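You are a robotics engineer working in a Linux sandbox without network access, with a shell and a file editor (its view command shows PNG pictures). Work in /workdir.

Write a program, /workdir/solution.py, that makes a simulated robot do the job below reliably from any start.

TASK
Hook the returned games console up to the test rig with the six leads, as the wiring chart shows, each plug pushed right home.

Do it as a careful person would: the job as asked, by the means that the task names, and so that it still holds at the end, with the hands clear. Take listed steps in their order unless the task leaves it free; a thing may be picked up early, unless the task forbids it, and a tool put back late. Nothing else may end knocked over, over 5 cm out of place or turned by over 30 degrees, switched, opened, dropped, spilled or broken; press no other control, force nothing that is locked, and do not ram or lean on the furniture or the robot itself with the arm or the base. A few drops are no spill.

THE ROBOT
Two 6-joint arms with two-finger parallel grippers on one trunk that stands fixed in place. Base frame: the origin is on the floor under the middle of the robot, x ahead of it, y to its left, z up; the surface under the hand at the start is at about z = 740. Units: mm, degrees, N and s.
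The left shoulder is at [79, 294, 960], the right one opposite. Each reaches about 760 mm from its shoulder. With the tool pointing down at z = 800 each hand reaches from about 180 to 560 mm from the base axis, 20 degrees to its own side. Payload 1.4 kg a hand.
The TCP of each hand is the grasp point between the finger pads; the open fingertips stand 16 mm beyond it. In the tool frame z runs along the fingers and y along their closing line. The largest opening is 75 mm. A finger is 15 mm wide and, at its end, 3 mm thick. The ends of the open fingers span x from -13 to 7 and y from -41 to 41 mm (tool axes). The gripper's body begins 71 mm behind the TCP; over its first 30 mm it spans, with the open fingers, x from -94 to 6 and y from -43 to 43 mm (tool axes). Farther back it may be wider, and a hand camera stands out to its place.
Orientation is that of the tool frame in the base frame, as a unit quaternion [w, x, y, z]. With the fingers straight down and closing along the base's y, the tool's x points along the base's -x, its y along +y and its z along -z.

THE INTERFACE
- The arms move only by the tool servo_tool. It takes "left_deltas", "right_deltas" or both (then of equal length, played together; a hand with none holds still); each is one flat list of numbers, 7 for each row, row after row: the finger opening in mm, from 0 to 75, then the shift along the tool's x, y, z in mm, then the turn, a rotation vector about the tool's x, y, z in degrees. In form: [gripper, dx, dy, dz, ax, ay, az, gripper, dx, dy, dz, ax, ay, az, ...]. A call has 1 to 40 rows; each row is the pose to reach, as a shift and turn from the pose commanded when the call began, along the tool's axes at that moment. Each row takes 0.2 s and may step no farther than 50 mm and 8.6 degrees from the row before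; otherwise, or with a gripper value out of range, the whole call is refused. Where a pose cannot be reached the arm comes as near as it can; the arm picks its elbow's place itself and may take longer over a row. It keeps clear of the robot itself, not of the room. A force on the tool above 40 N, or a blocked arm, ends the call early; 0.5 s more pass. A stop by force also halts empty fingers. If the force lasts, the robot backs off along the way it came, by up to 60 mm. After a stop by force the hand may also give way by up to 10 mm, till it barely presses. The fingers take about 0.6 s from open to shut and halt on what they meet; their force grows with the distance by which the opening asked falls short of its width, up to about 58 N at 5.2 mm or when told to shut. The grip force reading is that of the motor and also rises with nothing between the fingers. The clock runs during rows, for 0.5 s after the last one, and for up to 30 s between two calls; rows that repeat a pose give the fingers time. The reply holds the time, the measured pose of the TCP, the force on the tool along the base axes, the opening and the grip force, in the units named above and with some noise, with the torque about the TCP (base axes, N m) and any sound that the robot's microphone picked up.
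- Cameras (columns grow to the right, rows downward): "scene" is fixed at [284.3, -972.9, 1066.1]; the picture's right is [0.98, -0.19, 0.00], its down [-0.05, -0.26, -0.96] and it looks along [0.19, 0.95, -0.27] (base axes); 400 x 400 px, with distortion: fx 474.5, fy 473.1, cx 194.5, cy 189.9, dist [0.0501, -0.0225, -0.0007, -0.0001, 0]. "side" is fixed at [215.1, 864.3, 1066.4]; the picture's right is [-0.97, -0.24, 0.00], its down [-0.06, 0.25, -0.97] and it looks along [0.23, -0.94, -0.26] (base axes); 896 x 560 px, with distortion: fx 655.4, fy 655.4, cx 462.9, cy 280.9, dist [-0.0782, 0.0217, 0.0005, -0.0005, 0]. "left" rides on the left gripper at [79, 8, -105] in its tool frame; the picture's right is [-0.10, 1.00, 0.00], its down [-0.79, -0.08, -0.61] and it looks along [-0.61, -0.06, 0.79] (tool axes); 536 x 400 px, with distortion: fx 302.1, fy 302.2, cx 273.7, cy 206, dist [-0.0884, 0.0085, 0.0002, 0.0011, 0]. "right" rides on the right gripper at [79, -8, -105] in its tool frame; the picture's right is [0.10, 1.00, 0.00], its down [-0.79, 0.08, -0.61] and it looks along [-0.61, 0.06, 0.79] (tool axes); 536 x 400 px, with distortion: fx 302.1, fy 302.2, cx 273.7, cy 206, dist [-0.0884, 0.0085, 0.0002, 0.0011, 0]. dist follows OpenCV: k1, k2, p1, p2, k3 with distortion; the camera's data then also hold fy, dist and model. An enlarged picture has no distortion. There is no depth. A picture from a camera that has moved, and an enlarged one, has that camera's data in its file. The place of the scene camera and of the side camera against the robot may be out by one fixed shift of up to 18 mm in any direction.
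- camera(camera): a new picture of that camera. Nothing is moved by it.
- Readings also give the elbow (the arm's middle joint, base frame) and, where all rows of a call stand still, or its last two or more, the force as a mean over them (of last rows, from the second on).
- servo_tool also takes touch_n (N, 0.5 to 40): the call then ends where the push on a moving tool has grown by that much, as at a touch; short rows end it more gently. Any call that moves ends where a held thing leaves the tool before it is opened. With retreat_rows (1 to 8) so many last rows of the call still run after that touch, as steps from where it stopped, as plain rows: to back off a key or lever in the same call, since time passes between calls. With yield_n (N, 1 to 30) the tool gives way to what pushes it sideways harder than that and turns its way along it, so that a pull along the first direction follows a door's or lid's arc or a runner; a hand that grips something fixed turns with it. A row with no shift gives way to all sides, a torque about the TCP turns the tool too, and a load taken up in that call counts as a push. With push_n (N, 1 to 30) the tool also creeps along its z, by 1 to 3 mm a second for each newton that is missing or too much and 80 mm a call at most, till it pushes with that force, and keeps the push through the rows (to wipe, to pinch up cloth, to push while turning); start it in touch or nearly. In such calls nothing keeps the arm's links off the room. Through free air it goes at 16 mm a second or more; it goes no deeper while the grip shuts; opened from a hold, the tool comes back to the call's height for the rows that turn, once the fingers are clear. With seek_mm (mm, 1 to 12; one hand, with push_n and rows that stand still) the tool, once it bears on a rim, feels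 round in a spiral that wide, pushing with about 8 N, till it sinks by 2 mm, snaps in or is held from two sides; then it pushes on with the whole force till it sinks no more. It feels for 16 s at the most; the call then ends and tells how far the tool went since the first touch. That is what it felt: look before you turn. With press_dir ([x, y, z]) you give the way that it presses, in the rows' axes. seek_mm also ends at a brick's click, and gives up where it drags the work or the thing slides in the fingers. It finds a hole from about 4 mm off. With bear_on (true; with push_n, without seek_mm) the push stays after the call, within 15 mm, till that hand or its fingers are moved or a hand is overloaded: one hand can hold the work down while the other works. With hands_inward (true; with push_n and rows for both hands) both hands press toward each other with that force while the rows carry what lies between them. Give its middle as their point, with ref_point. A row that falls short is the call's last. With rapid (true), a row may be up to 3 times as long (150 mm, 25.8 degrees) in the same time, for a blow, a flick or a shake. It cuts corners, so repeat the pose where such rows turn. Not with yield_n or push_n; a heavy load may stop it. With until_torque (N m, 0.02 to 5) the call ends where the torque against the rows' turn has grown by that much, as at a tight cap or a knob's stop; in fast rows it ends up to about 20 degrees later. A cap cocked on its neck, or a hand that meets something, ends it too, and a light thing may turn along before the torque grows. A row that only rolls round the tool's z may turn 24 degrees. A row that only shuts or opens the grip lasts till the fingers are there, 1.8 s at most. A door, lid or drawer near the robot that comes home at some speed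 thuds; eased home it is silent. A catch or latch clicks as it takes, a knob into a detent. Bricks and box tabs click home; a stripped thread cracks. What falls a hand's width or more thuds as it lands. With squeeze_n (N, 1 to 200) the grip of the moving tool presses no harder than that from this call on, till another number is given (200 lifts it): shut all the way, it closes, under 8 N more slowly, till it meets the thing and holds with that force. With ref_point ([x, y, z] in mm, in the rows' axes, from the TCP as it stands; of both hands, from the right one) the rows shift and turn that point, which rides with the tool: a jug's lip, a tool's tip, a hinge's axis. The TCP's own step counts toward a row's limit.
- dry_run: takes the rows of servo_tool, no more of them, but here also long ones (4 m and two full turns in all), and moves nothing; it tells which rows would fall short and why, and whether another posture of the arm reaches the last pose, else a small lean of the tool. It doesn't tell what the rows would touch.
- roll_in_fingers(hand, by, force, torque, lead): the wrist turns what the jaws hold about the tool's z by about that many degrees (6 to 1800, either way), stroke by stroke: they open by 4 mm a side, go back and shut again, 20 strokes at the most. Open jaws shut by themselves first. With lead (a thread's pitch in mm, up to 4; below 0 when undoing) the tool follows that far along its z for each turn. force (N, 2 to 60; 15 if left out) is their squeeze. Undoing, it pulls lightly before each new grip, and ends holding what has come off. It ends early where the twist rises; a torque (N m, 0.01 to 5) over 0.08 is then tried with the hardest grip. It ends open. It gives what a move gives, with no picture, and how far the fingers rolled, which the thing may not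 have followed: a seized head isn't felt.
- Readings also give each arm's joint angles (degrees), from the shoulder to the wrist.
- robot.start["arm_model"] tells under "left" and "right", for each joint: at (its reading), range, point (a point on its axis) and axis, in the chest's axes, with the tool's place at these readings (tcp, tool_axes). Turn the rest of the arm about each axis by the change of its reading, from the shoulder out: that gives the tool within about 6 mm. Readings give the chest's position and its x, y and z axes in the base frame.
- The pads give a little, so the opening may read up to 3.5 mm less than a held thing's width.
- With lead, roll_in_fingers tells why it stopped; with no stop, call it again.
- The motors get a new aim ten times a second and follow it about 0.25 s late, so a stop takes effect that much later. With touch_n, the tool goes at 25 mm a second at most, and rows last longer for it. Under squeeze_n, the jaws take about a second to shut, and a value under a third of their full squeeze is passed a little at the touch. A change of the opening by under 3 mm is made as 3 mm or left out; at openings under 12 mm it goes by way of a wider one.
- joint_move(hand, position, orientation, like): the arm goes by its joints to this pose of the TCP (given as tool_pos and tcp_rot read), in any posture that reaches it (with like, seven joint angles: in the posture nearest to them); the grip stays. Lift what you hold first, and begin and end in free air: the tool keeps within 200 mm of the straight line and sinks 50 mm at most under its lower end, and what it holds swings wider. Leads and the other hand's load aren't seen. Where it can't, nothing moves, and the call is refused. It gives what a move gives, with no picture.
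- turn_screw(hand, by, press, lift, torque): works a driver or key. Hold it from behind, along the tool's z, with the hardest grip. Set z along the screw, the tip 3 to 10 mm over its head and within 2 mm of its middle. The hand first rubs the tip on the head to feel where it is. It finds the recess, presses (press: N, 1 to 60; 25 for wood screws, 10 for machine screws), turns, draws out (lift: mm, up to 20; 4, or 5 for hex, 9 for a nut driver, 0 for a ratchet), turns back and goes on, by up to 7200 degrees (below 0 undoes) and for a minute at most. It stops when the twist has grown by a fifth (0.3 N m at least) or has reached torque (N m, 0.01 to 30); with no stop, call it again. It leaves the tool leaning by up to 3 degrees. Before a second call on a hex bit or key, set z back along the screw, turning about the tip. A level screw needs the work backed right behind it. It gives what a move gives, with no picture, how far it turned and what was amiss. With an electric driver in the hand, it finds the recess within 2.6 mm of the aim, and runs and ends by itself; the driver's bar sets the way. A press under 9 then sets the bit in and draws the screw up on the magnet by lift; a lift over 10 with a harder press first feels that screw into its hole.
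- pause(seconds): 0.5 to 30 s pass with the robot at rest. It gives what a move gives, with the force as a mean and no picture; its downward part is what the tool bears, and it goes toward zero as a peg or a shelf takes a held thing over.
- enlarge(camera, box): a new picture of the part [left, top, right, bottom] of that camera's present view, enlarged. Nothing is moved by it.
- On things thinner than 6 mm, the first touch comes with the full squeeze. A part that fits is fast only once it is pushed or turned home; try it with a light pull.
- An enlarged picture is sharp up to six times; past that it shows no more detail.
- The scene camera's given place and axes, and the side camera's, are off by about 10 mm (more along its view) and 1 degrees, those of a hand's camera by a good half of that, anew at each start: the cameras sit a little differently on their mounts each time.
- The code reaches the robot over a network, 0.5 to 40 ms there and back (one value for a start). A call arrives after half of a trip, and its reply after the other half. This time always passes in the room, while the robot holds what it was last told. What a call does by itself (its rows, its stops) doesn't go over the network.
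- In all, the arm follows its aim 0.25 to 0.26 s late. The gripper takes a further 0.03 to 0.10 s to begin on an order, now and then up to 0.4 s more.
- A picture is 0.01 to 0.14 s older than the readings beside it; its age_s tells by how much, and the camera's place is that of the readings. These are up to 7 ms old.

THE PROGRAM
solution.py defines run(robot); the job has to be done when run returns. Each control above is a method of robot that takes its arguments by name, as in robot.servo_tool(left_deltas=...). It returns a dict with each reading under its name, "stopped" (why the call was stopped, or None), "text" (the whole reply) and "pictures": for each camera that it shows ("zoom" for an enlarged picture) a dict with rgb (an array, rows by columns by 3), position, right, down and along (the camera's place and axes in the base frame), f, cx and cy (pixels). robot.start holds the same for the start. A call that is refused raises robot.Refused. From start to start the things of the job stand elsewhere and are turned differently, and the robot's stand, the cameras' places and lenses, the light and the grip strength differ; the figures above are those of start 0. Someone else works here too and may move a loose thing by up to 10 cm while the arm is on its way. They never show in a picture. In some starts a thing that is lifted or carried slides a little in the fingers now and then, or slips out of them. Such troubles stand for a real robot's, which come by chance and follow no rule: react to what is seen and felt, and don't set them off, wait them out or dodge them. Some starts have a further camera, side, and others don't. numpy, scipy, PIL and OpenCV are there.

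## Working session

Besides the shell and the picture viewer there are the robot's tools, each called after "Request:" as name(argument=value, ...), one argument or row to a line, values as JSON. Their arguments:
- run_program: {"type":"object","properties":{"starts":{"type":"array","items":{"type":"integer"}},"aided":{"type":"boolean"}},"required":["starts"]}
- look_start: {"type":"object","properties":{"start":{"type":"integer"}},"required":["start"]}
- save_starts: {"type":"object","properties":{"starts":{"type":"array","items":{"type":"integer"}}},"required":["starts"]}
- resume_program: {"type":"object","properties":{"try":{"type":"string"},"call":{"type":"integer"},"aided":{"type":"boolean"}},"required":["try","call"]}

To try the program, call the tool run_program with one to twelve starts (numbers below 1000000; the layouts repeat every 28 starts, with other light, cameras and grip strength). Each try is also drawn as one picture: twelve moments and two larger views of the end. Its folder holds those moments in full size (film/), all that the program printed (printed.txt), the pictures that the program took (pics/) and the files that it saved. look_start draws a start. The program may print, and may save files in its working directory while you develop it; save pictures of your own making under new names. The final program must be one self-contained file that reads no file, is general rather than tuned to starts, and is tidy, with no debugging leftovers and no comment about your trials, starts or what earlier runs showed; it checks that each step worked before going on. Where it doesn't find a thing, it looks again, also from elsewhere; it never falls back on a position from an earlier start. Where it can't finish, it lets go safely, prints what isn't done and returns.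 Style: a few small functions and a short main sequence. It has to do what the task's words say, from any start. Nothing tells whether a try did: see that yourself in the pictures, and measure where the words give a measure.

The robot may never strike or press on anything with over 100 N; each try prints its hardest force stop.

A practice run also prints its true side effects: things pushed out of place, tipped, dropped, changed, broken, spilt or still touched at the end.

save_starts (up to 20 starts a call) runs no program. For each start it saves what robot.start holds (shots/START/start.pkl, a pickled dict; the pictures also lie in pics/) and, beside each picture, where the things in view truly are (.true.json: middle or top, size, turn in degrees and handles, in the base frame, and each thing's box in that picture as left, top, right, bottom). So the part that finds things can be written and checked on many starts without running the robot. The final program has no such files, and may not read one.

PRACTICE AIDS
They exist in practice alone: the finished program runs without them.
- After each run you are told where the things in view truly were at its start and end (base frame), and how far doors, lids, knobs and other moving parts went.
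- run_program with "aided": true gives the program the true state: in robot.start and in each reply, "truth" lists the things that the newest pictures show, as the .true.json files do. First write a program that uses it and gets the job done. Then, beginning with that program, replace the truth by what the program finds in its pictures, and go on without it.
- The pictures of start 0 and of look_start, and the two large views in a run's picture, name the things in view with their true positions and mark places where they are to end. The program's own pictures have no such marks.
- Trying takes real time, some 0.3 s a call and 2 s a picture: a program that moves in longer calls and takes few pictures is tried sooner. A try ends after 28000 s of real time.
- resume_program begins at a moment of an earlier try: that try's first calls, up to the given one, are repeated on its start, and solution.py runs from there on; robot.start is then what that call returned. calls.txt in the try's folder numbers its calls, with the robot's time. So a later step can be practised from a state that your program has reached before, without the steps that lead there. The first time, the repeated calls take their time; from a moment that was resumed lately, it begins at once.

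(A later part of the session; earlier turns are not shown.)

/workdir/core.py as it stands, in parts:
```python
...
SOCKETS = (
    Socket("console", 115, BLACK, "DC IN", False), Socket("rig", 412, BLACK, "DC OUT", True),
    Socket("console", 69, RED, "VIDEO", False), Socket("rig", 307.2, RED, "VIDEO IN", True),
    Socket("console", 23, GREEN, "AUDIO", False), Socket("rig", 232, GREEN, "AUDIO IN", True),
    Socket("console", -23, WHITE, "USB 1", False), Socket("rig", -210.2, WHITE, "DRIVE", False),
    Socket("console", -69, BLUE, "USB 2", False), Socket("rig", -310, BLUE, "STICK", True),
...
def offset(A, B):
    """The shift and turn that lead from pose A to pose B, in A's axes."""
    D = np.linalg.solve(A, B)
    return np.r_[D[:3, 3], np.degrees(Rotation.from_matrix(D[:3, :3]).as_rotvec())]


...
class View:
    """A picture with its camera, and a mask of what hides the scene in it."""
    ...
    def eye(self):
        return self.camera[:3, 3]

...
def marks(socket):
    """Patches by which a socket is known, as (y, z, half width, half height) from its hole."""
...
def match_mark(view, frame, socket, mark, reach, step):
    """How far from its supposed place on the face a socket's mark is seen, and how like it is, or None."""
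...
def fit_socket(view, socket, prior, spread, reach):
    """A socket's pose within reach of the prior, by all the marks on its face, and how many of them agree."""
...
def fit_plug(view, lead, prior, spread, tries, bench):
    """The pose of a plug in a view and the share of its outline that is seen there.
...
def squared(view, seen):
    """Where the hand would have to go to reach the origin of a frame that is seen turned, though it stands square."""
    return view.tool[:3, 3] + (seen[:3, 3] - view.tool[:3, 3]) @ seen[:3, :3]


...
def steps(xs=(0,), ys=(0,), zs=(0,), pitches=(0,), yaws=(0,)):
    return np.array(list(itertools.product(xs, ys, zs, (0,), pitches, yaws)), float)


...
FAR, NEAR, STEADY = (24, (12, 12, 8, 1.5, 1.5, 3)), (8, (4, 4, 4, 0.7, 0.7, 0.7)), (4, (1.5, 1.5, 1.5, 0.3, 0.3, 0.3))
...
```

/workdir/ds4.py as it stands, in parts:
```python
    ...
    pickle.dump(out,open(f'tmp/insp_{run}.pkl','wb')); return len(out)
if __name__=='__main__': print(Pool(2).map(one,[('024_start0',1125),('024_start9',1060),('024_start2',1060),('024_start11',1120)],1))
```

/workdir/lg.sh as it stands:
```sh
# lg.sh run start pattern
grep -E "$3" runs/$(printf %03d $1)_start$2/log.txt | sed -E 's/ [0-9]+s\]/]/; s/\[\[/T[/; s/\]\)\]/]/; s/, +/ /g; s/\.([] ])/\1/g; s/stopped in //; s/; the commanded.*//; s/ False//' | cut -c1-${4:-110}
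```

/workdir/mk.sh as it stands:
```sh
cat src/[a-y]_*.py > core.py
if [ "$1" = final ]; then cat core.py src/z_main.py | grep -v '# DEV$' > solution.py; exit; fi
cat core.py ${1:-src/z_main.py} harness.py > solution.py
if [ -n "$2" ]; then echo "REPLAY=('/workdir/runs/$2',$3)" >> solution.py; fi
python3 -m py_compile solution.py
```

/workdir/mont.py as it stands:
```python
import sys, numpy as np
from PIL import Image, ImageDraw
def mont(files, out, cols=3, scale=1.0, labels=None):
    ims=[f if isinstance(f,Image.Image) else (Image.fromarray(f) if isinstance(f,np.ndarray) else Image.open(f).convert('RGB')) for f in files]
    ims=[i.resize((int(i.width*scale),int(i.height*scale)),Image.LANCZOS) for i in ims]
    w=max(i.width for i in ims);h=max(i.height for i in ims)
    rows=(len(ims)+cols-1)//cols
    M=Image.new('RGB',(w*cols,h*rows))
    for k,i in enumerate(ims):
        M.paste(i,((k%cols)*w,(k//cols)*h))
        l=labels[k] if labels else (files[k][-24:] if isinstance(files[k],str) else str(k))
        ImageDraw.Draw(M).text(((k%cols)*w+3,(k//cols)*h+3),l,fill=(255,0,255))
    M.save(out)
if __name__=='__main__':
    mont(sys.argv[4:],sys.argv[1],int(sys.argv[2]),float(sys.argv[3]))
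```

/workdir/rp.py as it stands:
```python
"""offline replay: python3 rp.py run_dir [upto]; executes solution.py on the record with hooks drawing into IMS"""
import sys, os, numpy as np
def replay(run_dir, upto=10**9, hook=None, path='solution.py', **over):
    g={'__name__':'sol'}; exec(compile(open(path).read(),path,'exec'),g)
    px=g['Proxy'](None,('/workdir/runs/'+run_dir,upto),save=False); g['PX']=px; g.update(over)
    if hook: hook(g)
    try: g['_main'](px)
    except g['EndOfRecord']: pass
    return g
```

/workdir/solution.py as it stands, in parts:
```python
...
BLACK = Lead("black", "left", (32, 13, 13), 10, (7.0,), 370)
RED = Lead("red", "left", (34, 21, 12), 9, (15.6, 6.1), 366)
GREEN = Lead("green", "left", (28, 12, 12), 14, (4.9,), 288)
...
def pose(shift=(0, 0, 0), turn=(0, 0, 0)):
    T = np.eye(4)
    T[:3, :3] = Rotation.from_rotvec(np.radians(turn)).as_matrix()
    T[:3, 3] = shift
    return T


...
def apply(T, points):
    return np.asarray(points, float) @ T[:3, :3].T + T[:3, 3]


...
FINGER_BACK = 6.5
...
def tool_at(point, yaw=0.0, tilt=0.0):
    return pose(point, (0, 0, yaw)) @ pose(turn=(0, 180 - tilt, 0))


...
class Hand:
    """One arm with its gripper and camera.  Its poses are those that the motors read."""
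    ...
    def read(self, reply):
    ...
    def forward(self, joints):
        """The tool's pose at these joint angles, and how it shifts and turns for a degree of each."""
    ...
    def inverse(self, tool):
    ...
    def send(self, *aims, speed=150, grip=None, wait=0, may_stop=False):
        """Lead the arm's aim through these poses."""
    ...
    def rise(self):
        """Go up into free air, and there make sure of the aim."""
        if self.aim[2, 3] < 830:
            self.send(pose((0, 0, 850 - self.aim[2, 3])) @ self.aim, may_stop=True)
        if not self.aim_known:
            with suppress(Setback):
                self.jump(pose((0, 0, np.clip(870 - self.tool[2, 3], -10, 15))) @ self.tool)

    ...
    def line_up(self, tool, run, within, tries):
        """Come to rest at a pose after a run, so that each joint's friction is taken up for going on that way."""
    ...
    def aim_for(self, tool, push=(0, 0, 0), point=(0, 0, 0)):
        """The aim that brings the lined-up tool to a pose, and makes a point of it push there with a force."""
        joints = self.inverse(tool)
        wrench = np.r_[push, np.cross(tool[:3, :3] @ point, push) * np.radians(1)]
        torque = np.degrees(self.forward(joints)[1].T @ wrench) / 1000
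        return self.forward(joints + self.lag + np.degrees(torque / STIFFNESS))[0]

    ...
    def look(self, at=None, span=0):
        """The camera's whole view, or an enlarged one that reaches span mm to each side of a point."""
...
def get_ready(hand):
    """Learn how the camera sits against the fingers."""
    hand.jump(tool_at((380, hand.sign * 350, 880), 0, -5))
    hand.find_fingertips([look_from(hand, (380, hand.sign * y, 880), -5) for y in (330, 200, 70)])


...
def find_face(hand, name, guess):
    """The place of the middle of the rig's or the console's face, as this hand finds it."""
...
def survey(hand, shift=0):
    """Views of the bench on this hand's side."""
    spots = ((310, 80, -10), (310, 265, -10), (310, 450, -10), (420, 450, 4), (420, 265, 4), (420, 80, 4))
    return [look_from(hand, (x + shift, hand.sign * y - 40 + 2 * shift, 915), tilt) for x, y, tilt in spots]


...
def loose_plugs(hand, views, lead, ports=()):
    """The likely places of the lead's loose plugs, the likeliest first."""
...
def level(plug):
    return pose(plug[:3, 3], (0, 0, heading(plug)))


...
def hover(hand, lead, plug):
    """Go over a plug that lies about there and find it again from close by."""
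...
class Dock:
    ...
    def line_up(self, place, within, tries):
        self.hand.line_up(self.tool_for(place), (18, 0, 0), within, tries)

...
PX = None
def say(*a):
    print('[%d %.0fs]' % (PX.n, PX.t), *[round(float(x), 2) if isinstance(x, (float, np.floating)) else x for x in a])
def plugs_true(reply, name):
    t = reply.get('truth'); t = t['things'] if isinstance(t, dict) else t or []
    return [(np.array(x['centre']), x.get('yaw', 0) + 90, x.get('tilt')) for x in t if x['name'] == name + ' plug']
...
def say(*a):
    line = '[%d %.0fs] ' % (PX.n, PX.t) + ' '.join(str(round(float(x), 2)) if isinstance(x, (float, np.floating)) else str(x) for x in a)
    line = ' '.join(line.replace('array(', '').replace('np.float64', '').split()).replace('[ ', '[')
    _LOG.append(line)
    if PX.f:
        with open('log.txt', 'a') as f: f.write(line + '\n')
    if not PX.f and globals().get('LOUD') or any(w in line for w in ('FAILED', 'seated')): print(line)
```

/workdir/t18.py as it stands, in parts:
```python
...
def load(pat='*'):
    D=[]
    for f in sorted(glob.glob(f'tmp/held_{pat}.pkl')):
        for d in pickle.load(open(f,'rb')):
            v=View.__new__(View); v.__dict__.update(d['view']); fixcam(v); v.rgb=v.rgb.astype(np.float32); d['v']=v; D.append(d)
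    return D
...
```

View /workdir/tmp/a.png

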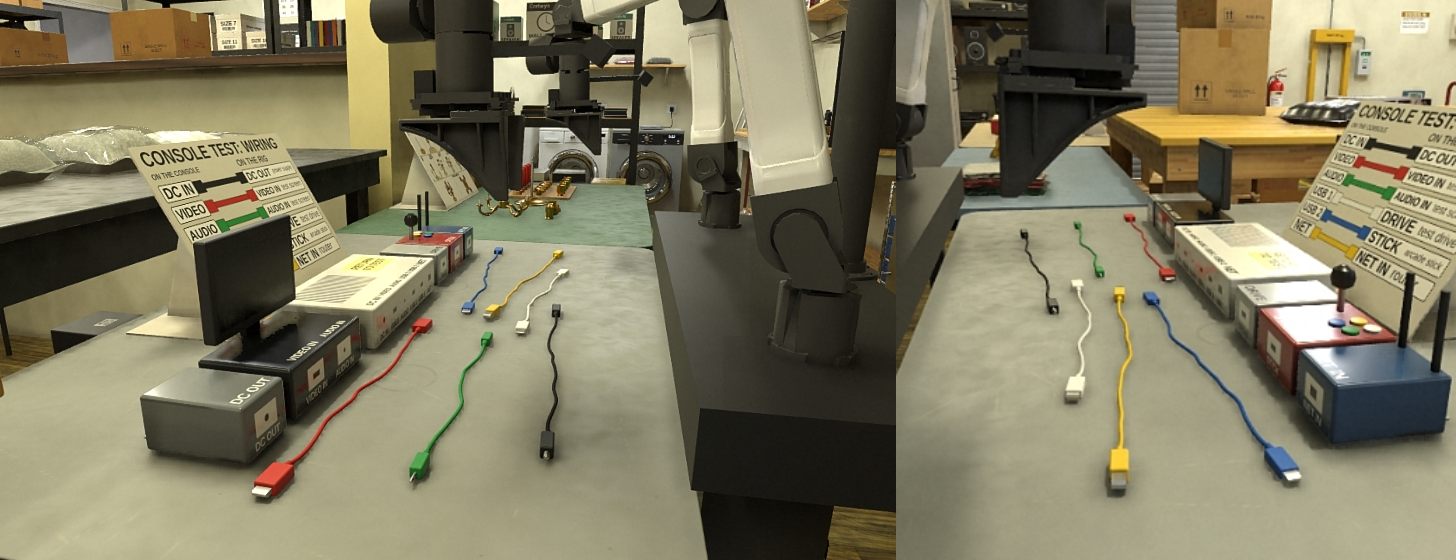

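```bash
cd /workdir; cat > t29.py <<'E'
from rp import *
g=replay('024_start0',upto=0,path='runs/024_start0/solution.py')
px=g['PX']; tool_at,pose=g['tool_at'],g['pose']; h=g['Hand'](px,'left'); h.joints=h.inverse(tool_at((380,250,860),0,10)); R=g['RUN_UP']
for run in ((6,0,-35),(15,0,-35),(24,0,-30)):
    out=[]
    for x,y,a in ((500,-60,-90),(500,60,-90),(500,330,90),(500,330,-90),(500,450,90),(380,0,-90),(300,400,90),(500,200,0)):
        T=tool_at((x,y,775),a,25); q=h.inverse(T); d=q-h.inverse(pose(np.negative(run))@T); d=np.sign(d)*np.maximum(abs(d),R)
        out.append((h.forward(q-d)[0][:3,3]-T[:3,3]).round().astype(int).tolist())
    print(run,out)
for y in (-40,-60,-80,-100):
    print(y,[(t,h.inverse(tool_at((522,y,783),0,t))[[2,3,4]].round().astype(int).tolist()) for t in (25,30,35,40)])
E
python3 t29.py
cat > e16.py <<'E'
exec(open('/workdir/src/z_main.py').read()) if False else None
def drag(hand, lead, plug, way, force, tilt=36):
    top = apply(plug, (-lead.body[0] / 2, 0, lead.body[2] / 2))
    tool = tool_at(top, 0, tilt) @ pose((-FINGER_BACK, 0, -14))
    hand.rise(); hand.grip = 3
    hand.send(pose((-15, 0, 70)) @ tool)
    hand.line_up(pose((0, 0, 8)) @ tool, (15, 0, -35), 1.5, 3)
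    hand.look()
    say('BEFORE', lead.name, [np.r_[c, y] for c, y, t in plugs_true(PX.last, lead.name)])
    hand.send(hand.aim_for(tool), hand.aim_for(pose((0, 0, -2)) @ tool, (0, 0, -force)), speed=30)
    say('  pressed', hand.tool[:3, 3] - tool[:3, 3]); hand.look()
    hand.send(pose(way) @ hand.aim, speed=40)
    say('  dragged', hand.tool[:3, 3] - tool[:3, 3]); hand.look()
    hand.rise(); hand.grip = 75; hand.send(hand.aim); hand.look()
    say('AFTER', way, force, [np.r_[c, y] for c, y, t in plugs_true(PX.last, lead.name)])
def run(robot):
    hand = Hand(robot, 'left'); get_ready(hand)
    guess = hand.faces["rig"] = find_face(hand, "rig", np.array([535, -60, 774]))
    hand.faces["console"] = find_face(hand, "console", guess - (10, 0, 0))
    views = survey(hand)
    for lead, force in ((GREEN, 4), (RED, 7), (BLACK, 6)):
        for k, plug in enumerate(loose_plugs(hand, views, lead)[:2]):
            try:
                if abs(plug[1, 3]) > 560: continue
                plug = hover(hand, lead, plug)
                drag(hand, lead, plug, (-45, 0, 0) if lead is not GREEN else -45 * level(plug)[:3, 0], force)
            except Setback as e: say('FAILED', e); hand.rise()
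E
sh mk.sh e16.py
```

```text
(6, 0, -35) [[-3, -9, 47], [3, -10, 46], [10, -15, 45], [8, 16, 44], [5, 8, 45], [1, -9, 44], [1, 2, 39], [7, -9, 47]]
(15, 0, -35) [[-14, 0, 35], [-16, 0, 34], [-13, -14, 34], [-15, 12, 34], [-16, 2, 34], [-17, 7, 30], [-28, -7, 27], [-16, -3, 35]]
(24, 0, -30) [[-22, 3, 30], [-16, 0, 30], [-25, -14, 29], [-27, 10, 29], [-29, -2, 29], [-22, 2, 30], [-23, -4, 29], [-24, -1, 30]]
-40 [(25, [34, 52, 105]), (30, [50, 40, 108]), (35, [60, 30, 112]), (40, [68, 21, 115])]
-60 [(25, [16, 62, 106]), (30, [38, 47, 109]), (35, [52, 35, 112]), (40, [61, 25, 116])]
-80 [(25, [3, 69, 106]), (30, [12, 60, 110]), (35, [40, 42, 113]), (40, [52, 31, 117])]
-100 [(25, [3, 69, 107]), (30, [5, 64, 110]), (35, [6, 60, 114]), (40, [40, 37, 117])]
```

Request:
run_program(
  starts=[9,11],
  aided=true,
)

```text
start 9: the program ran to its end; ended at 118 s after 102 calls; force stops 0; side effects: none; picture: runs/025_start9/film.png
truly, at the start (base frame, mm): black lead middle [349.0, 215.0, 742.0]; black plug middle [400.0, 417.0, 746.0], turned -16.0 degrees; black plug middle [305.0, 11.0, 746.0], turned 167.0 degrees; red lead middle [507.0, 195.0, 742.0]; red plug middle [506.0, 403.0, 746.0], turned 0.0 degrees; red plug middle [507.0, -12.0, 746.0], turned -180.0 degrees; green lead middle [366.0, 176.0, 744.0]; green plug middle [335.0, 341.0, 747.0], turned 18.0 degrees; green plug middle [373.0, 9.0, 746.0], turned -178.0 degrees; white lead middle [351.0, -226.0, 742.0]; white plug middle [354.0, -63.0, 745.0], turned -1.0 degrees; white plug middle [348.0, -390.0, 745.0], turned 179.0 degrees; blue lead middle [403.0, -286.0, 744.0]; blue plug middle [453.0, -86.0, 745.0], turned -20.0 degrees; blue plug middle [357.0, -488.0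, 745.0], turned 165.0 degrees; yellow lead middle [404.0, -283.0, 743.0]
truly, at the end (base frame, mm): black lead middle [346.0, 216.0, 742.0]; black plug middle [392.0, 420.0, 746.0], turned -14.0 degrees; black plug middle [305.0, 12.0, 746.0], turned 170.0 degrees; red lead middle [496.0, 198.0, 742.0]; red plug middle [468.0, 400.0, 746.0], turned 16.0 degrees; red plug middle [473.0, -7.0, 746.0], turned 165.0 degrees; green lead middle [365.0, 176.0, 744.0]; green plug middle [336.0, 341.0, 747.0], turned 15.0 degrees; green plug middle [373.0, 9.0, 746.0], turned -178.0 degrees; white lead middle [351.0, -226.0, 742.0]; white plug middle [354.0, -63.0, 745.0], turned -1.0 degrees; white plug middle [348.0, -390.0, 745.0], turned 179.0 degrees; blue lead middle [403.0, -286.0, 744.0]; blue plug middle [453.0, -86.0, 745.0], turned -20.0 degrees; blue plug middle [357.0, -488.0, 745.0], turned 165.0 degrees; yellow lead middle [404.0, -283.0, 743.0]
REFUSED joint_move it found no way there; nothing moved

start 11: the program ran to its end; ended at 114 s after 91 calls; force stops 0; side effects: none; picture: runs/025_start11/film.png
truly, at the start (base frame, mm): black lead middle [504.0, 122.0, 742.0]; black plug middle [509.0, 331.0, 746.0], turned -1.0 degrees; black plug middle [500.0, -87.0, 746.0], turned 179.0 degrees; red lead middle [486.0, 299.0, 742.0]; red plug middle [484.0, 507.0, 746.0], turned 1.0 degrees; red plug middle [488.0, 92.0, 746.0], turned -179.0 degrees; green lead middle [387.0, 219.0, 743.0]; green plug middle [381.0, 387.0, 746.0], turned 2.0 degrees; green plug middle [392.0, 51.0, 746.0], turned -178.0 degrees; white lead middle [335.0, -178.0, 742.0]; white plug middle [331.0, -15.0, 745.0], turned 1.0 degrees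; white plug middle [338.0, -341.0, 745.0], turned -179.0 degrees; blue lead middle [397.0, -226.0, 742.0]; blue plug middle [456.0, -27.0, 745.0], turned -13.0 degrees; blue plug middle [341.0, -427.0, 745.0], turned 164.0 degrees; yellow lead middle [429.0, -271.0, 744.0]
truly, at the end (base frame, mm): black lead middle [504.0, 122.0, 742.0]; black plug middle [509.0, 331.0, 746.0], turned -1.0 degrees; black plug middle [500.0, -87.0, 746.0], turned 179.0 degrees; red lead middle [469.0, 297.0, 742.0]; red plug middle [416.0, 491.0, 746.0], turned 26.0 degrees; red plug middle [459.0, 92.0, 746.0], turned 170.0 degrees; green lead middle [382.0, 220.0, 743.0]; green plug middle [378.0, 387.0, 746.0], turned 0.0 degrees; green plug middle [386.0, 52.0, 746.0], turned -177.0 degrees; white lead middle [335.0, -178.0, 742.0]; white plug middle [331.0, -15.0, 745.0], turned 1.0 degrees; white plug middle [338.0, -341.0, 745.0], turned -179.0 degrees; blue lead middle [397.0, -226.0, 742.0]; blue plug middle [456.0, -27.0, 745.0], turned -13.0 degrees; blue plug middle [341.0, -427.0, 745.0], turned 164.0 degrees; yellow lead middle [429.0, -271.0, 744.0]
```

```bash
cd /workdir; for s in 9 11; do sh lg.sh 25 $s 'BEFORE|AFTER|pressed|dragged|FAILED|STOP' 130; done; cat tmp/ds4.out; ls tmp/insp*
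```

```text
[10] STOP None ['left hand out of reach approached as far as the arm can: row 5 (row 5: the arm would meet the other arm; short by
[31] STOP None ['left hand out of reach approached as far as the arm can: row 6 (row 6: the arm would meet the other arm; short by
[31] FAILED the arm was stopped
[40] STOP None ["left hand out of reach approached as far as the arm can: row 2 (row 2: the arm would meet the robot's body; short
[40] FAILED the arm was stopped
[51] BEFORE red T[506 403 746 90]) [507 -12 746 -90]
[52] pressed [3.1 1.9 3.1]
[54] dragged [-20.7 3.4 4.3]
[58] AFTER (-45 0 0) 7 T[468 398 746 106]) [507 -12 746 -90]
[69] BEFORE red T[468 398 746 106]) [507 -12 746 -90]
[70] pressed [1.1 -3.1 0.8]
[72] dragged [-19.8 -6.1 1.6]
[74] STOP None ['left hand out of reach approached as far as the arm can: row 3 (row 3: the arm would meet the other arm; short by
[77] AFTER (-45 0 0) 7 T[468 400 746 106]) [473 -7 746 255]
[78] STOP None ['left hand out of reach approached as far as the arm can: row 1 (row 1: the arm would meet the other arm; short by
[90] BEFORE black T[406 417 746 74]) [306 12 746 258]
[91] pressed [2.6 2 4.4]
[93] dragged [-16.3 6.7 6 ]
[97] AFTER (-45 0 0) 6 T[392 420 746 76]) [305 12 746 260]
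[101] STOP None ['left hand out of reach approached as far as the arm can: row 2 (row 2: the arm would meet the other arm; short b
[101] FAILED the arm was stopped
[32] BEFORE green T[381 387 746 92]) [392 51 746 -88]
[33] pressed [4.5 1.4 0.3]
[35] dragged [3.1 -30.2 -4.9]
[39] AFTER [3 -44.9 -0 ] 4 T[378 386 746 89]) [392 51 746 -88]
[49] BEFORE green T[378 386 746 89]) [392 51 746 -88]
[50] pressed [2.2 -1.3 4.5]
[52] dragged [1.2 32.8 -6.2]
[56] AFTER [-3.5 44.9 0 ] 4 T[378 387 746 90]) [386 52 746 -87]
[65] BEFORE red T[484 507 746 91]) [488 92 746 -89]
[66] pressed [0.2 -1.3 1.4]
[68] dragged [-22.5 -3.8 1.7]
[72] AFTER (-45 0 0) 7 T[484 507 746 90]) [459 93 746 260]
[81] BEFORE red T[484 507 746 90]) [459 93 746 260]
[82] pressed [5.6 2.7 0.3]
[84] dragged [-27.9 2.8 -4.3]
[88] AFTER (-45 0 0) 7 T[416 491 746 116]) [459 92 746 260]
[91] FAILED no plug is seen there
[944 1143s] FAILED white the console's sockets aren't to be seen
[956 1184s] FAILED white the console's sockets aren't to be seen
[968 1227s] FAILED white the console's sockets aren't to be seen
[980 1270s] FAILED white the console's sockets aren't to be seen
[1111 1479s] FAILED black the console's sockets aren't to be seen
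[1123 1524s] FAILED black the console's sockets aren't to be seen
[75 76s] FAILED black no plug is seen there
[104 106s] FAILED black no plug is seen there
[131 140s] FAILED black the hand is held back
[160 172s] FAILED black the hand is held back
[197 213s] FAILED black no loose plug is to be seen
[1116 1379s] FAILED white the console's sockets aren't to be seen
[81 75s] FAILED red something is under the fingers
[853 1086s] FAILED green the hand is held back
[942 1202s] FAILED white the plug isn't squarely between the fingers
[1021 1343s] FAILED white the console's sockets aren't to be seen
[1033 1391s] FAILED white the console's sockets aren't to be seen
[1045 1439s] FAILED white the console's sockets aren't to be seen
[1046 1448s] seated 10
[1058 1489s] FAILED red the console's sockets aren't to be seen
[508 587s] FAILED white no plug is seen there
[529 605s] FAILED white no loose plug is to be seen
[550 622s] FAILED white no loose plug is to be seen
[571 638s] FAILED white no loose plug is to be seen
[844 983s] FAILED green the arm was stopped
[883 1024s] FAILED green the hand is held back
[932 1092s] FAILED green the hand is held back
[972 1139s] FAILED green the hand is held back
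[1041 1237s] seated 8
[51, 53, 56, 53]

real	14m56.700s
user	20m24.943s
sys	0m1.831s
tmp/insp_024_start0.pkl
tmp/insp_024_start11.pkl
tmp/insp_024_start2.pkl
tmp/insp_024_start9.pkl
```

```bash
cd /workdir; grep -h -E 'down \[' runs/024_*/log.txt runs/022_*/log.txt | python3 -c "
import sys,re,numpy as np
A=np.array([[float(x) for x in re.search(r'down \[(.*)\]',l).group(1).split()] for l in sys.stdin]); print(len(A)); print(np.sort(abs(A[:,1]))[-14:]); print(np.sort(A[:,2])[-14:]); print(A.mean(0),A.std(0))"
cat > t30.py <<'E'
from t18 import *
from mont import mont
S={s.label:s for s in SOCKETS}
def view(d):
    v=View.__new__(View); v.__dict__.update(d); v.rgb=v.rgb.astype(np.float32); return v
def one(d):
    s=S[d['socket']]; lead=s.lead; V=d['views']; turn=np.eye(4); turn[:3,:3]=d['first'][:3,:3]; origin=d['origin']
    def frame(v): return pose(v.tool[:3,3])@turn@pose(origin-v.tool[:3,3])
    v=view(V[0]); seen,n=fit_socket(v,s,frame(v),(12,12,8,2,2,3),24); e=offset(frame(v),seen)
    if n>=5: turn[:3,:3]=seen[:3,:3]; origin=squared(v,seen)
    zoom=len(V)==2
    if zoom:
        v=view(V[1]); seen,m=fit_socket(v,s,frame(v),*STEADY[::-1])
        if m>=4: turn[:3,:3]=seen[:3,:3]; origin=squared(v,seen)
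    hole=match_mark(v,frame(v),s,marks(s)[0],4,.3)
    P,q=fit_plug(v,lead,frame(v),(8,1.2,1,2,.8,2),steps(np.arange(2-lead.tip,2),range(-2,3),range(-2,3)),d['bench'])
    return n,e,zoom,hole[2] if hole else 0,offset(frame(v),P),q
if __name__=='__main__':
    cv2.setNumThreads(1); D=sum((pickle.load(open(f,'rb')) for f in sorted(glob.glob('tmp/insp_*.pkl'))),[]); R=Pool(2).map(one,D)
    E=[r for r in R if r[3]>.85]; F=[r for r in R if r[3]<=.85]
    print('empty',len(E),'counts',sorted(int(r[0]) for r in E)[:10],'share',sorted(round(float(r[5]),2) for r in E)[-5:],'hole',sorted(round(float(r[3]),2) for r in E)[:5])
    print('full',len(F),'counts',sorted(int(r[0]) for r in F)[:20],'gap',np.percentile([r[4][0] for r in F],[0,2,10,50,90,100]))
    for d,r in zip(D,R):
        if r[3]<=.85 and (r[5]<.75 or r[4][0]<-3 or r[0]<7 or r[3]>0): print(d['run'][9:],d['n'],d['socket'],d['home'],r[0],r[1],r[2],round(float(r[3]),2),r[4][:3],round(float(r[5]),2))
E
sh mk.sh; time python3 t30.py
```

```text
95
[1.9 2.  2.1 2.1 2.3 2.4 2.4 2.5 2.5 2.9 3.1 4.2 6.6 7.2]
[ 2.4  2.4  2.6  2.6  2.8  2.8  3.1  4.   4.4  4.4  5.1  7.5  7.7 22.3]
[ 0.32631579 -0.31473684  0.73368421] [1.1995798  1.56130636 3.47267864]multiprocessing.pool.RemoteTraceback: 
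"""
Traceback (most recent call last):
  File "/workdir/t30.py", line 9, in one
    v=view(V[0]); seen,n=fit_socket(v,s,frame(v),(12,12,8,2,2,3),24); e=offset(frame(v),seen)
           ~^^^
IndexError: list index out of range
"""

The above exception was the direct cause of the following exception:

Traceback (most recent call last):
  File "/workdir/t30.py", line 19, in <module>
    cv2.setNumThreads(1); D=sum((pickle.load(open(f,'rb')) for f in sorted(glob.glob('tmp/insp_*.pkl'))),[]); R=Pool(2).map(one,D)
                                                                                                                ~~~~~~~~~~~^^^^^^^
IndexError: list index out of range

real	2m8.795s
user	4m10.557s
sys	0m0.919s
```

```bash
cd /workdir; ls; wc -l src/*; cat mk.sh
```

```text
__pycache__
a5.py
ba.py
ba2.py
base.py
core.py
dbg.py
ds.py
ds2.py
ds3.py
ds4.py
ds5.py
dv.py
e1.py
e10.py
e11.py
e12.py
e13.py
e14.py
e14b.py
e15.py
e16.py
e2.py
e3.py
e4.py
e5.py
e6.py
e7.py
e8.py
e8_base.py
e9.py
harness.py
lg.py
lg.sh
mk.sh
mont.py
o1.py
o2.py
o3.py
ov.py
pics
pv.py
rp.py
runs
sh.py
shots
sm.py
solution.py
src
src_old1
src_old2
src_old3
start0
sv.py
t1.py
t10.py
t11.py
t12.py
t13.py
t14.py
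t15.py
t16.py
t17.py
t18.py
t19.py
t2.py
t20.py
t21.py
t22.py
t23.py
t24.py
t25.py
t26.py
t27.py
t28.py
t29.py
t3.py
t30.py
t3a.py
t4.py
t5.py
t6.py
t7.py
t8.py
t9.py
tmp
vw.py
x_common.py
   87 src/a_head.py
   56 src/b_view.py
   97 src/c_face.py
  114 src/d_plug.py
   35 src/d_spot.py
  182 src/e_hand.py
   86 src/f_find.py
  138 src/g_pick.py
  190 src/h_dock.py
  103 src/z_main.py
 1088 total
cat src/[a-y]_*.py > core.py
if [ "$1" = final ]; then cat core.py src/z_main.py | grep -v '# DEV$' > solution.py; exit; fi
cat core.py ${1:-src/z_main.py} harness.py > solution.py
if [ -n "$2" ]; then echo "REPLAY=('/workdir/runs/$2',$3)" >> solution.py; fi
python3 -m py_compile solution.py
```

```bash
cd /workdir; cat src/a_head.py src/b_view.py src/c_face.py
```

```text
"""Wire the games console to the test rig with the six leads.

Lengths are in mm, angles in degrees, poses are 4 x 4 matrices.  A plug's frame has its origin in the middle of the
body's front, x toward the tip and z up.  A socket's frame has its origin on the box's face, x into the box, z up.
"""
import itertools
from collections import namedtuple
from contextlib import suppress

import cv2
import numpy as np
from PIL import Image, ImageDraw, ImageFont
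from scipy.spatial.transform import Rotation

Lead = namedtuple("Lead", "name hand body tip hole cable")
Socket = namedtuple("Socket", "face y lead label light_label")

# body: length, width, height; tip: its length; hole: width and height, or a diameter; cable: its length
BLACK = Lead("black", "left", (32, 13, 13), 10, (7.0,), 370)
RED = Lead("red", "left", (34, 21, 12), 9, (15.6, 6.1), 366)
GREEN = Lead("green", "left", (28, 12, 12), 14, (4.9,), 288)
WHITE = Lead("white", "right", (32, 17, 10), 9, (13.8, 6.2), 280)
BLUE = Lead("blue", "right", (32, 17, 10), 9, (13.8, 6.2), 370)
YELLOW = Lead("yellow", "right", (30, 15, 14), 14, (13.5, 9.6), 375)
LEADS = (BLACK, RED, GREEN, WHITE, BLUE, YELLOW)

# The wiring chart, with each socket's place along the console's face or along the row of the rig's boxes.
SOCKETS = (
    Socket("console", 115, BLACK, "DC IN", False), Socket("rig", 412, BLACK, "DC OUT", True),
    Socket("console", 69, RED, "VIDEO", False), Socket("rig", 307.2, RED, "VIDEO IN", True),
    Socket("console", 23, GREEN, "AUDIO", False), Socket("rig", 232, GREEN, "AUDIO IN", True),
    Socket("console", -23, WHITE, "USB 1", False), Socket("rig", -210.2, WHITE, "DRIVE", False),
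    Socket("console", -69, BLUE, "USB 2", False), Socket("rig", -310, BLUE, "STICK", True),
    Socket("console", -115, YELLOW, "NET", False), Socket("rig", -412, YELLOW, "NET IN", True),
)
LETTER_WIDTH = {" ": 3.26, "I": 3.26, "1": 6.55, "2": 6.55, "T": 7.2, "E": 7.85, "S": 7.85, "V": 7.85, "O": 9.15}
BENCH = 740
SOCKET_HEIGHT = 34


class Setback(Exception):
    """A step didn't work out."""


class Crowded(Setback):
    """A plug can't be gripped where it lies."""


def check(condition, trouble, kind=Setback):
    if not condition:
        raise kind(trouble)


# ---------------------------------------------------------------- geometry

def pose(shift=(0, 0, 0), turn=(0, 0, 0)):
    T = np.eye(4)
    T[:3, :3] = Rotation.from_rotvec(np.radians(turn)).as_matrix()
    T[:3, 3] = shift
    return T


def offset(A, B):
    """The shift and turn that lead from pose A to pose B, in A's axes."""
    D = np.linalg.solve(A, B)
    return np.r_[D[:3, 3], np.degrees(Rotation.from_matrix(D[:3, :3]).as_rotvec())]


def moved(T, step):
    return T @ pose(step[:3], step[3:])


def apply(T, points):
    return np.asarray(points, float) @ T[:3, :3].T + T[:3, 3]


def unit(v):
    return v / (np.linalg.norm(v, axis=-1, keepdims=True) + 1e-12)


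def heading(T):
    return np.degrees(np.arctan2(T[1, 0], T[0, 0]))


def grid(us, vs):
    return np.meshgrid(np.asarray(us, float), np.asarray(vs, float))


# ---------------------------------------------------------------- pictures

class View:
    """A picture with its camera, and a mask of what hides the scene in it."""

    def __init__(self, picture):
        self.rgb = cv2.GaussianBlur(picture["rgb"].astype(np.float32), (0, 0), 0.6)
        axes = Rotation.from_matrix(np.array([picture[k] for k in ("right", "down", "along")]).T)
        self.camera = pose(picture["position"], np.degrees(axes.as_rotvec()))
        self.focus = np.array([picture["f"], picture.get("fy", picture["f"])])
        self.centre = np.array([picture["cx"], picture["cy"]])
        self.dist = np.asarray(picture.get("dist", np.zeros(5)), float)
        self.clear = np.ones(self.rgb.shape[:2], np.uint8)

    @property
    def eye(self):
        return self.camera[:3, 3]

    def pixel(self, points):
        d = (points - self.eye) @ self.camera[:3, :3]
        x, y = np.moveaxis(np.clip(d[..., :2] / np.maximum(d[..., 2:], 1), -1.8, 1.8), -1, 0)
        k1, k2, p1, p2, _ = self.dist
        r2 = x * x + y * y
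        k = 1 + k1 * r2 + k2 * r2 * r2
        bent = [x * k + 2 * p1 * x * y + p2 * (r2 + 2 * x * x), y * k + 2 * p2 * x * y + p1 * (r2 + 2 * y * y)]
        return np.stack(bent, -1) * self.focus + self.centre

    def scale(self, point):
        """Pixels to the millimetre at that point."""
        return self.focus[0] / ((point - self.eye) @ self.camera[:3, 2])

    def sample(self, pixels):
        """The colours at these pixels, and whether each is a clear sight of the scene."""
        u, v = pixels[..., 0].astype(np.float32), pixels[..., 1].astype(np.float32)
        return (cv2.remap(self.rgb, u, v, cv2.INTER_LINEAR, borderMode=cv2.BORDER_REPLICATE),
                cv2.remap(self.clear, u, v, cv2.INTER_NEAREST) > 0)

    def hide(self, corners):
        """Mask the convex solid with these corners."""
        cv2.fillConvexPoly(self.clear, cv2.convexHull(np.round(self.pixel(corners)).astype(np.int32)), 0)


def solve_pose(view, start, prior, spread, points, pixels, normals, noise):
    """The pose near the prior at which each model point lies on its pixel, as measured along its normal."""
    def misses(x):
        return ((view.pixel(apply(moved(prior, x), points)) - pixels) * normals).sum(1) / noise

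    x = offset(prior, start)
    for width in (30, 10, 5, 3, 2, 2):
        r = misses(x)
        J = np.array([misses(x + 0.01 * e) - r for e in np.eye(6)]).T / 0.01
        weighted = J.T / (1 + (r / width) ** 2)
        x = x - np.linalg.solve(weighted @ J + np.diag(np.power(spread, -2.0)), weighted @ r + x / np.square(spread))
    return moved(prior, x), np.abs(misses(x))


# ---------------------------------------------------------------- the boxes' faces

def draw_socket(socket):
    """How a socket looks with its label and plate: 10 pixels to the mm, the hole at column 400 and row 300."""
    tile = np.full((700, 800), 190 if socket.face == "console" else 80 if socket.light_label else 150, np.uint8)
    if socket.face == "rig":
        tile[300 - 124:300 + 125, 400 - 191:400 + 192] = 200
    half = np.round(np.array(socket.lead.hole) * 5).astype(int)
    if len(half) == 1:
        cv2.circle(tile, (400, 300), int(half[0]), 60, -1)
    else:
        tile[300 - half[1]:301 + half[1], 400 - half[0]:401 + half[0]] = 60
    ink = Image.new("L", tile.shape[::-1])
    widths = [10 * LETTER_WIDTH.get(letter, 8.5) for letter in socket.label]
    for letter, left, width in zip(socket.label, 397 - sum(widths) / 2 + np.cumsum([0] + widths), widths):
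        ImageDraw.Draw(ink).text((left + width / 2, 541), letter, 255, ImageFont.load_default(110), "ms", stroke_width=3)
    return np.float32(tile + np.asarray(ink) / 255 * ((200.0 if socket.light_label else 50.0) - tile))


TILES = {socket: draw_socket(socket) for socket in SOCKETS}


def marks(socket):
    """Patches by which a socket is known, as (y, z, half width, half height) from its hole."""
    half = sum(LETTER_WIDTH.get(letter, 8.5) for letter in socket.label) / 2
    found = [(0, 0, socket.lead.hole[0] / 2 + 3, socket.lead.hole[-1] / 2 + 3)]
    found += [(y, -20, 7, 6) for y in np.linspace(4 - half, half - 4, int(half / 4.2) + 1)]
    if socket.face == "rig":
        found += [(17 * i, 10 * k, 6, 5) for i in (-1, 1) for k in (-1, 1)]
    return found


def masked_match(image, seen, patch):
    """The correlation of a patch with the seen part of an image at each shift."""
    def slide(a, b):
        return cv2.matchTemplate(a, b, cv2.TM_CCORR)

    m = seen.astype(np.float32)
    image, patch, ones = (image - image.mean()) * m, patch - patch.mean(), np.ones_like(patch)
    n = slide(m, ones) + 1e-3
    a, b = slide(image, ones), slide(m, patch)
    image_spread = np.maximum(slide(image * image, ones) - a * a / n, 0) + 2 * n
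    patch_spread = np.maximum(slide(m, patch * patch) - b * b / n, 1e-3)
    enough = (n > 0.55 * patch.size) & (patch_spread > 0.55 * (patch * patch).sum())
    return np.where(enough, (slide(image, patch) - a * b / n) / np.sqrt(image_spread * patch_spread), -1)


def match_mark(view, frame, socket, mark, reach, step):
    """How far from its supposed place on the face a socket's mark is seen, and how like it is, or None."""
    def ticks(middle, half):
        return middle - step * np.arange(-round(half / step), round(half / step) + 1)

    y, z, wide, high = mark
    ys, zs = grid(ticks(y, wide + reach), ticks(z, high + reach))
    colours, seen = view.sample(view.pixel(apply(frame, np.stack([0 * ys, ys, zs], -1))))
    if seen.sum() * step ** 2 < 2 * wide * high:
        return None
    us, vs = grid(400 - 10 * ticks(y, wide), 300 - 10 * ticks(z, high))
    blur = 10 * max(0.9 / view.scale(frame[:3, 3]), 0.6 * step)
    patch = cv2.remap(cv2.GaussianBlur(TILES[socket], (0, 0), min(blur, 15)), np.float32(us), np.float32(vs), 1)
    score = masked_match(cv2.GaussianBlur(colours[..., 1], (0, 0), 0.5), seen, patch)
    row, col = np.unravel_index(score.argmax(), score.shape)
    near = score[row - 1:row + 2, col - 1:col + 2]
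    if score[row, col] < 0.62 or near.shape != (3, 3) or near.min() < 0:
        return None
    peak = [0.5 * (a - c) / (a - 2 * b + c - 1e-9) for a, b, c in (near[1], near[:, 1])]
    return *(step * (np.array(score.shape[::-1]) // 2 - (col, row) - peak)), score[row, col]


def agreeing(matches, slack):
    """The best set of matches that one shift, with a slight turn and scale, explains."""
    own = matches[:, 0] + 1j * matches[:, 1]
    seen = own + matches[:, 2] + 1j * matches[:, 3]
    apart, seen_apart = own - own[:, None], seen - seen[:, None]
    stretch = (seen_apart + 1e-6) / (apart + 1e-6)
    fits = abs(stretch[..., None] * apart[:, None] - seen_apart[:, None]) < slack + 0.02 * abs(apart[:, None])
    fits = (fits & (abs(stretch - 1) < 0.08 * slack)[..., None]).reshape(-1, len(own))
    return matches[fits[(fits @ (matches[:, 4] - 0.5)).argmax()]]


def fit_socket(view, socket, prior, spread, reach):
    """A socket's pose within reach of the prior, by all the marks on its face, and how many of them agree."""
    frame = prior
    for reach, step in ((reach, 0.6), (min(reach, 6), 0.5), (2, 0.3)):
        found = [(other.y - socket.y + mark[0], mark[1], *match)
                 for other in SOCKETS if other.face == socket.face for mark in marks(other)
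                 if (match := match_mark(view, frame @ pose((0, other.y - socket.y, 0)), other, mark, reach, step))]
        if len(found) < 2:
            return prior, 0
        used = agreeing(np.array(found), 3 * step)
        own = np.c_[-0.5 * (used[:, 1] == 0), used[:, :2]]
        pixels = view.pixel(apply(frame, np.c_[np.zeros(len(used)), used[:, :2] + used[:, 2:4]]))
        noise = view.scale(apply(frame, own.mean(0))) * step * np.where(used[:, 1] == -20, 1.1, 0.35)
        frame, misses = solve_pose(view, frame, prior, spread, own.repeat(2, 0), pixels.repeat(2, 0),
                                   np.tile(np.eye(2), (len(used), 1)), noise.repeat(2))
    return frame, (misses.reshape(-1, 2).max(1) < 3).sum()
```

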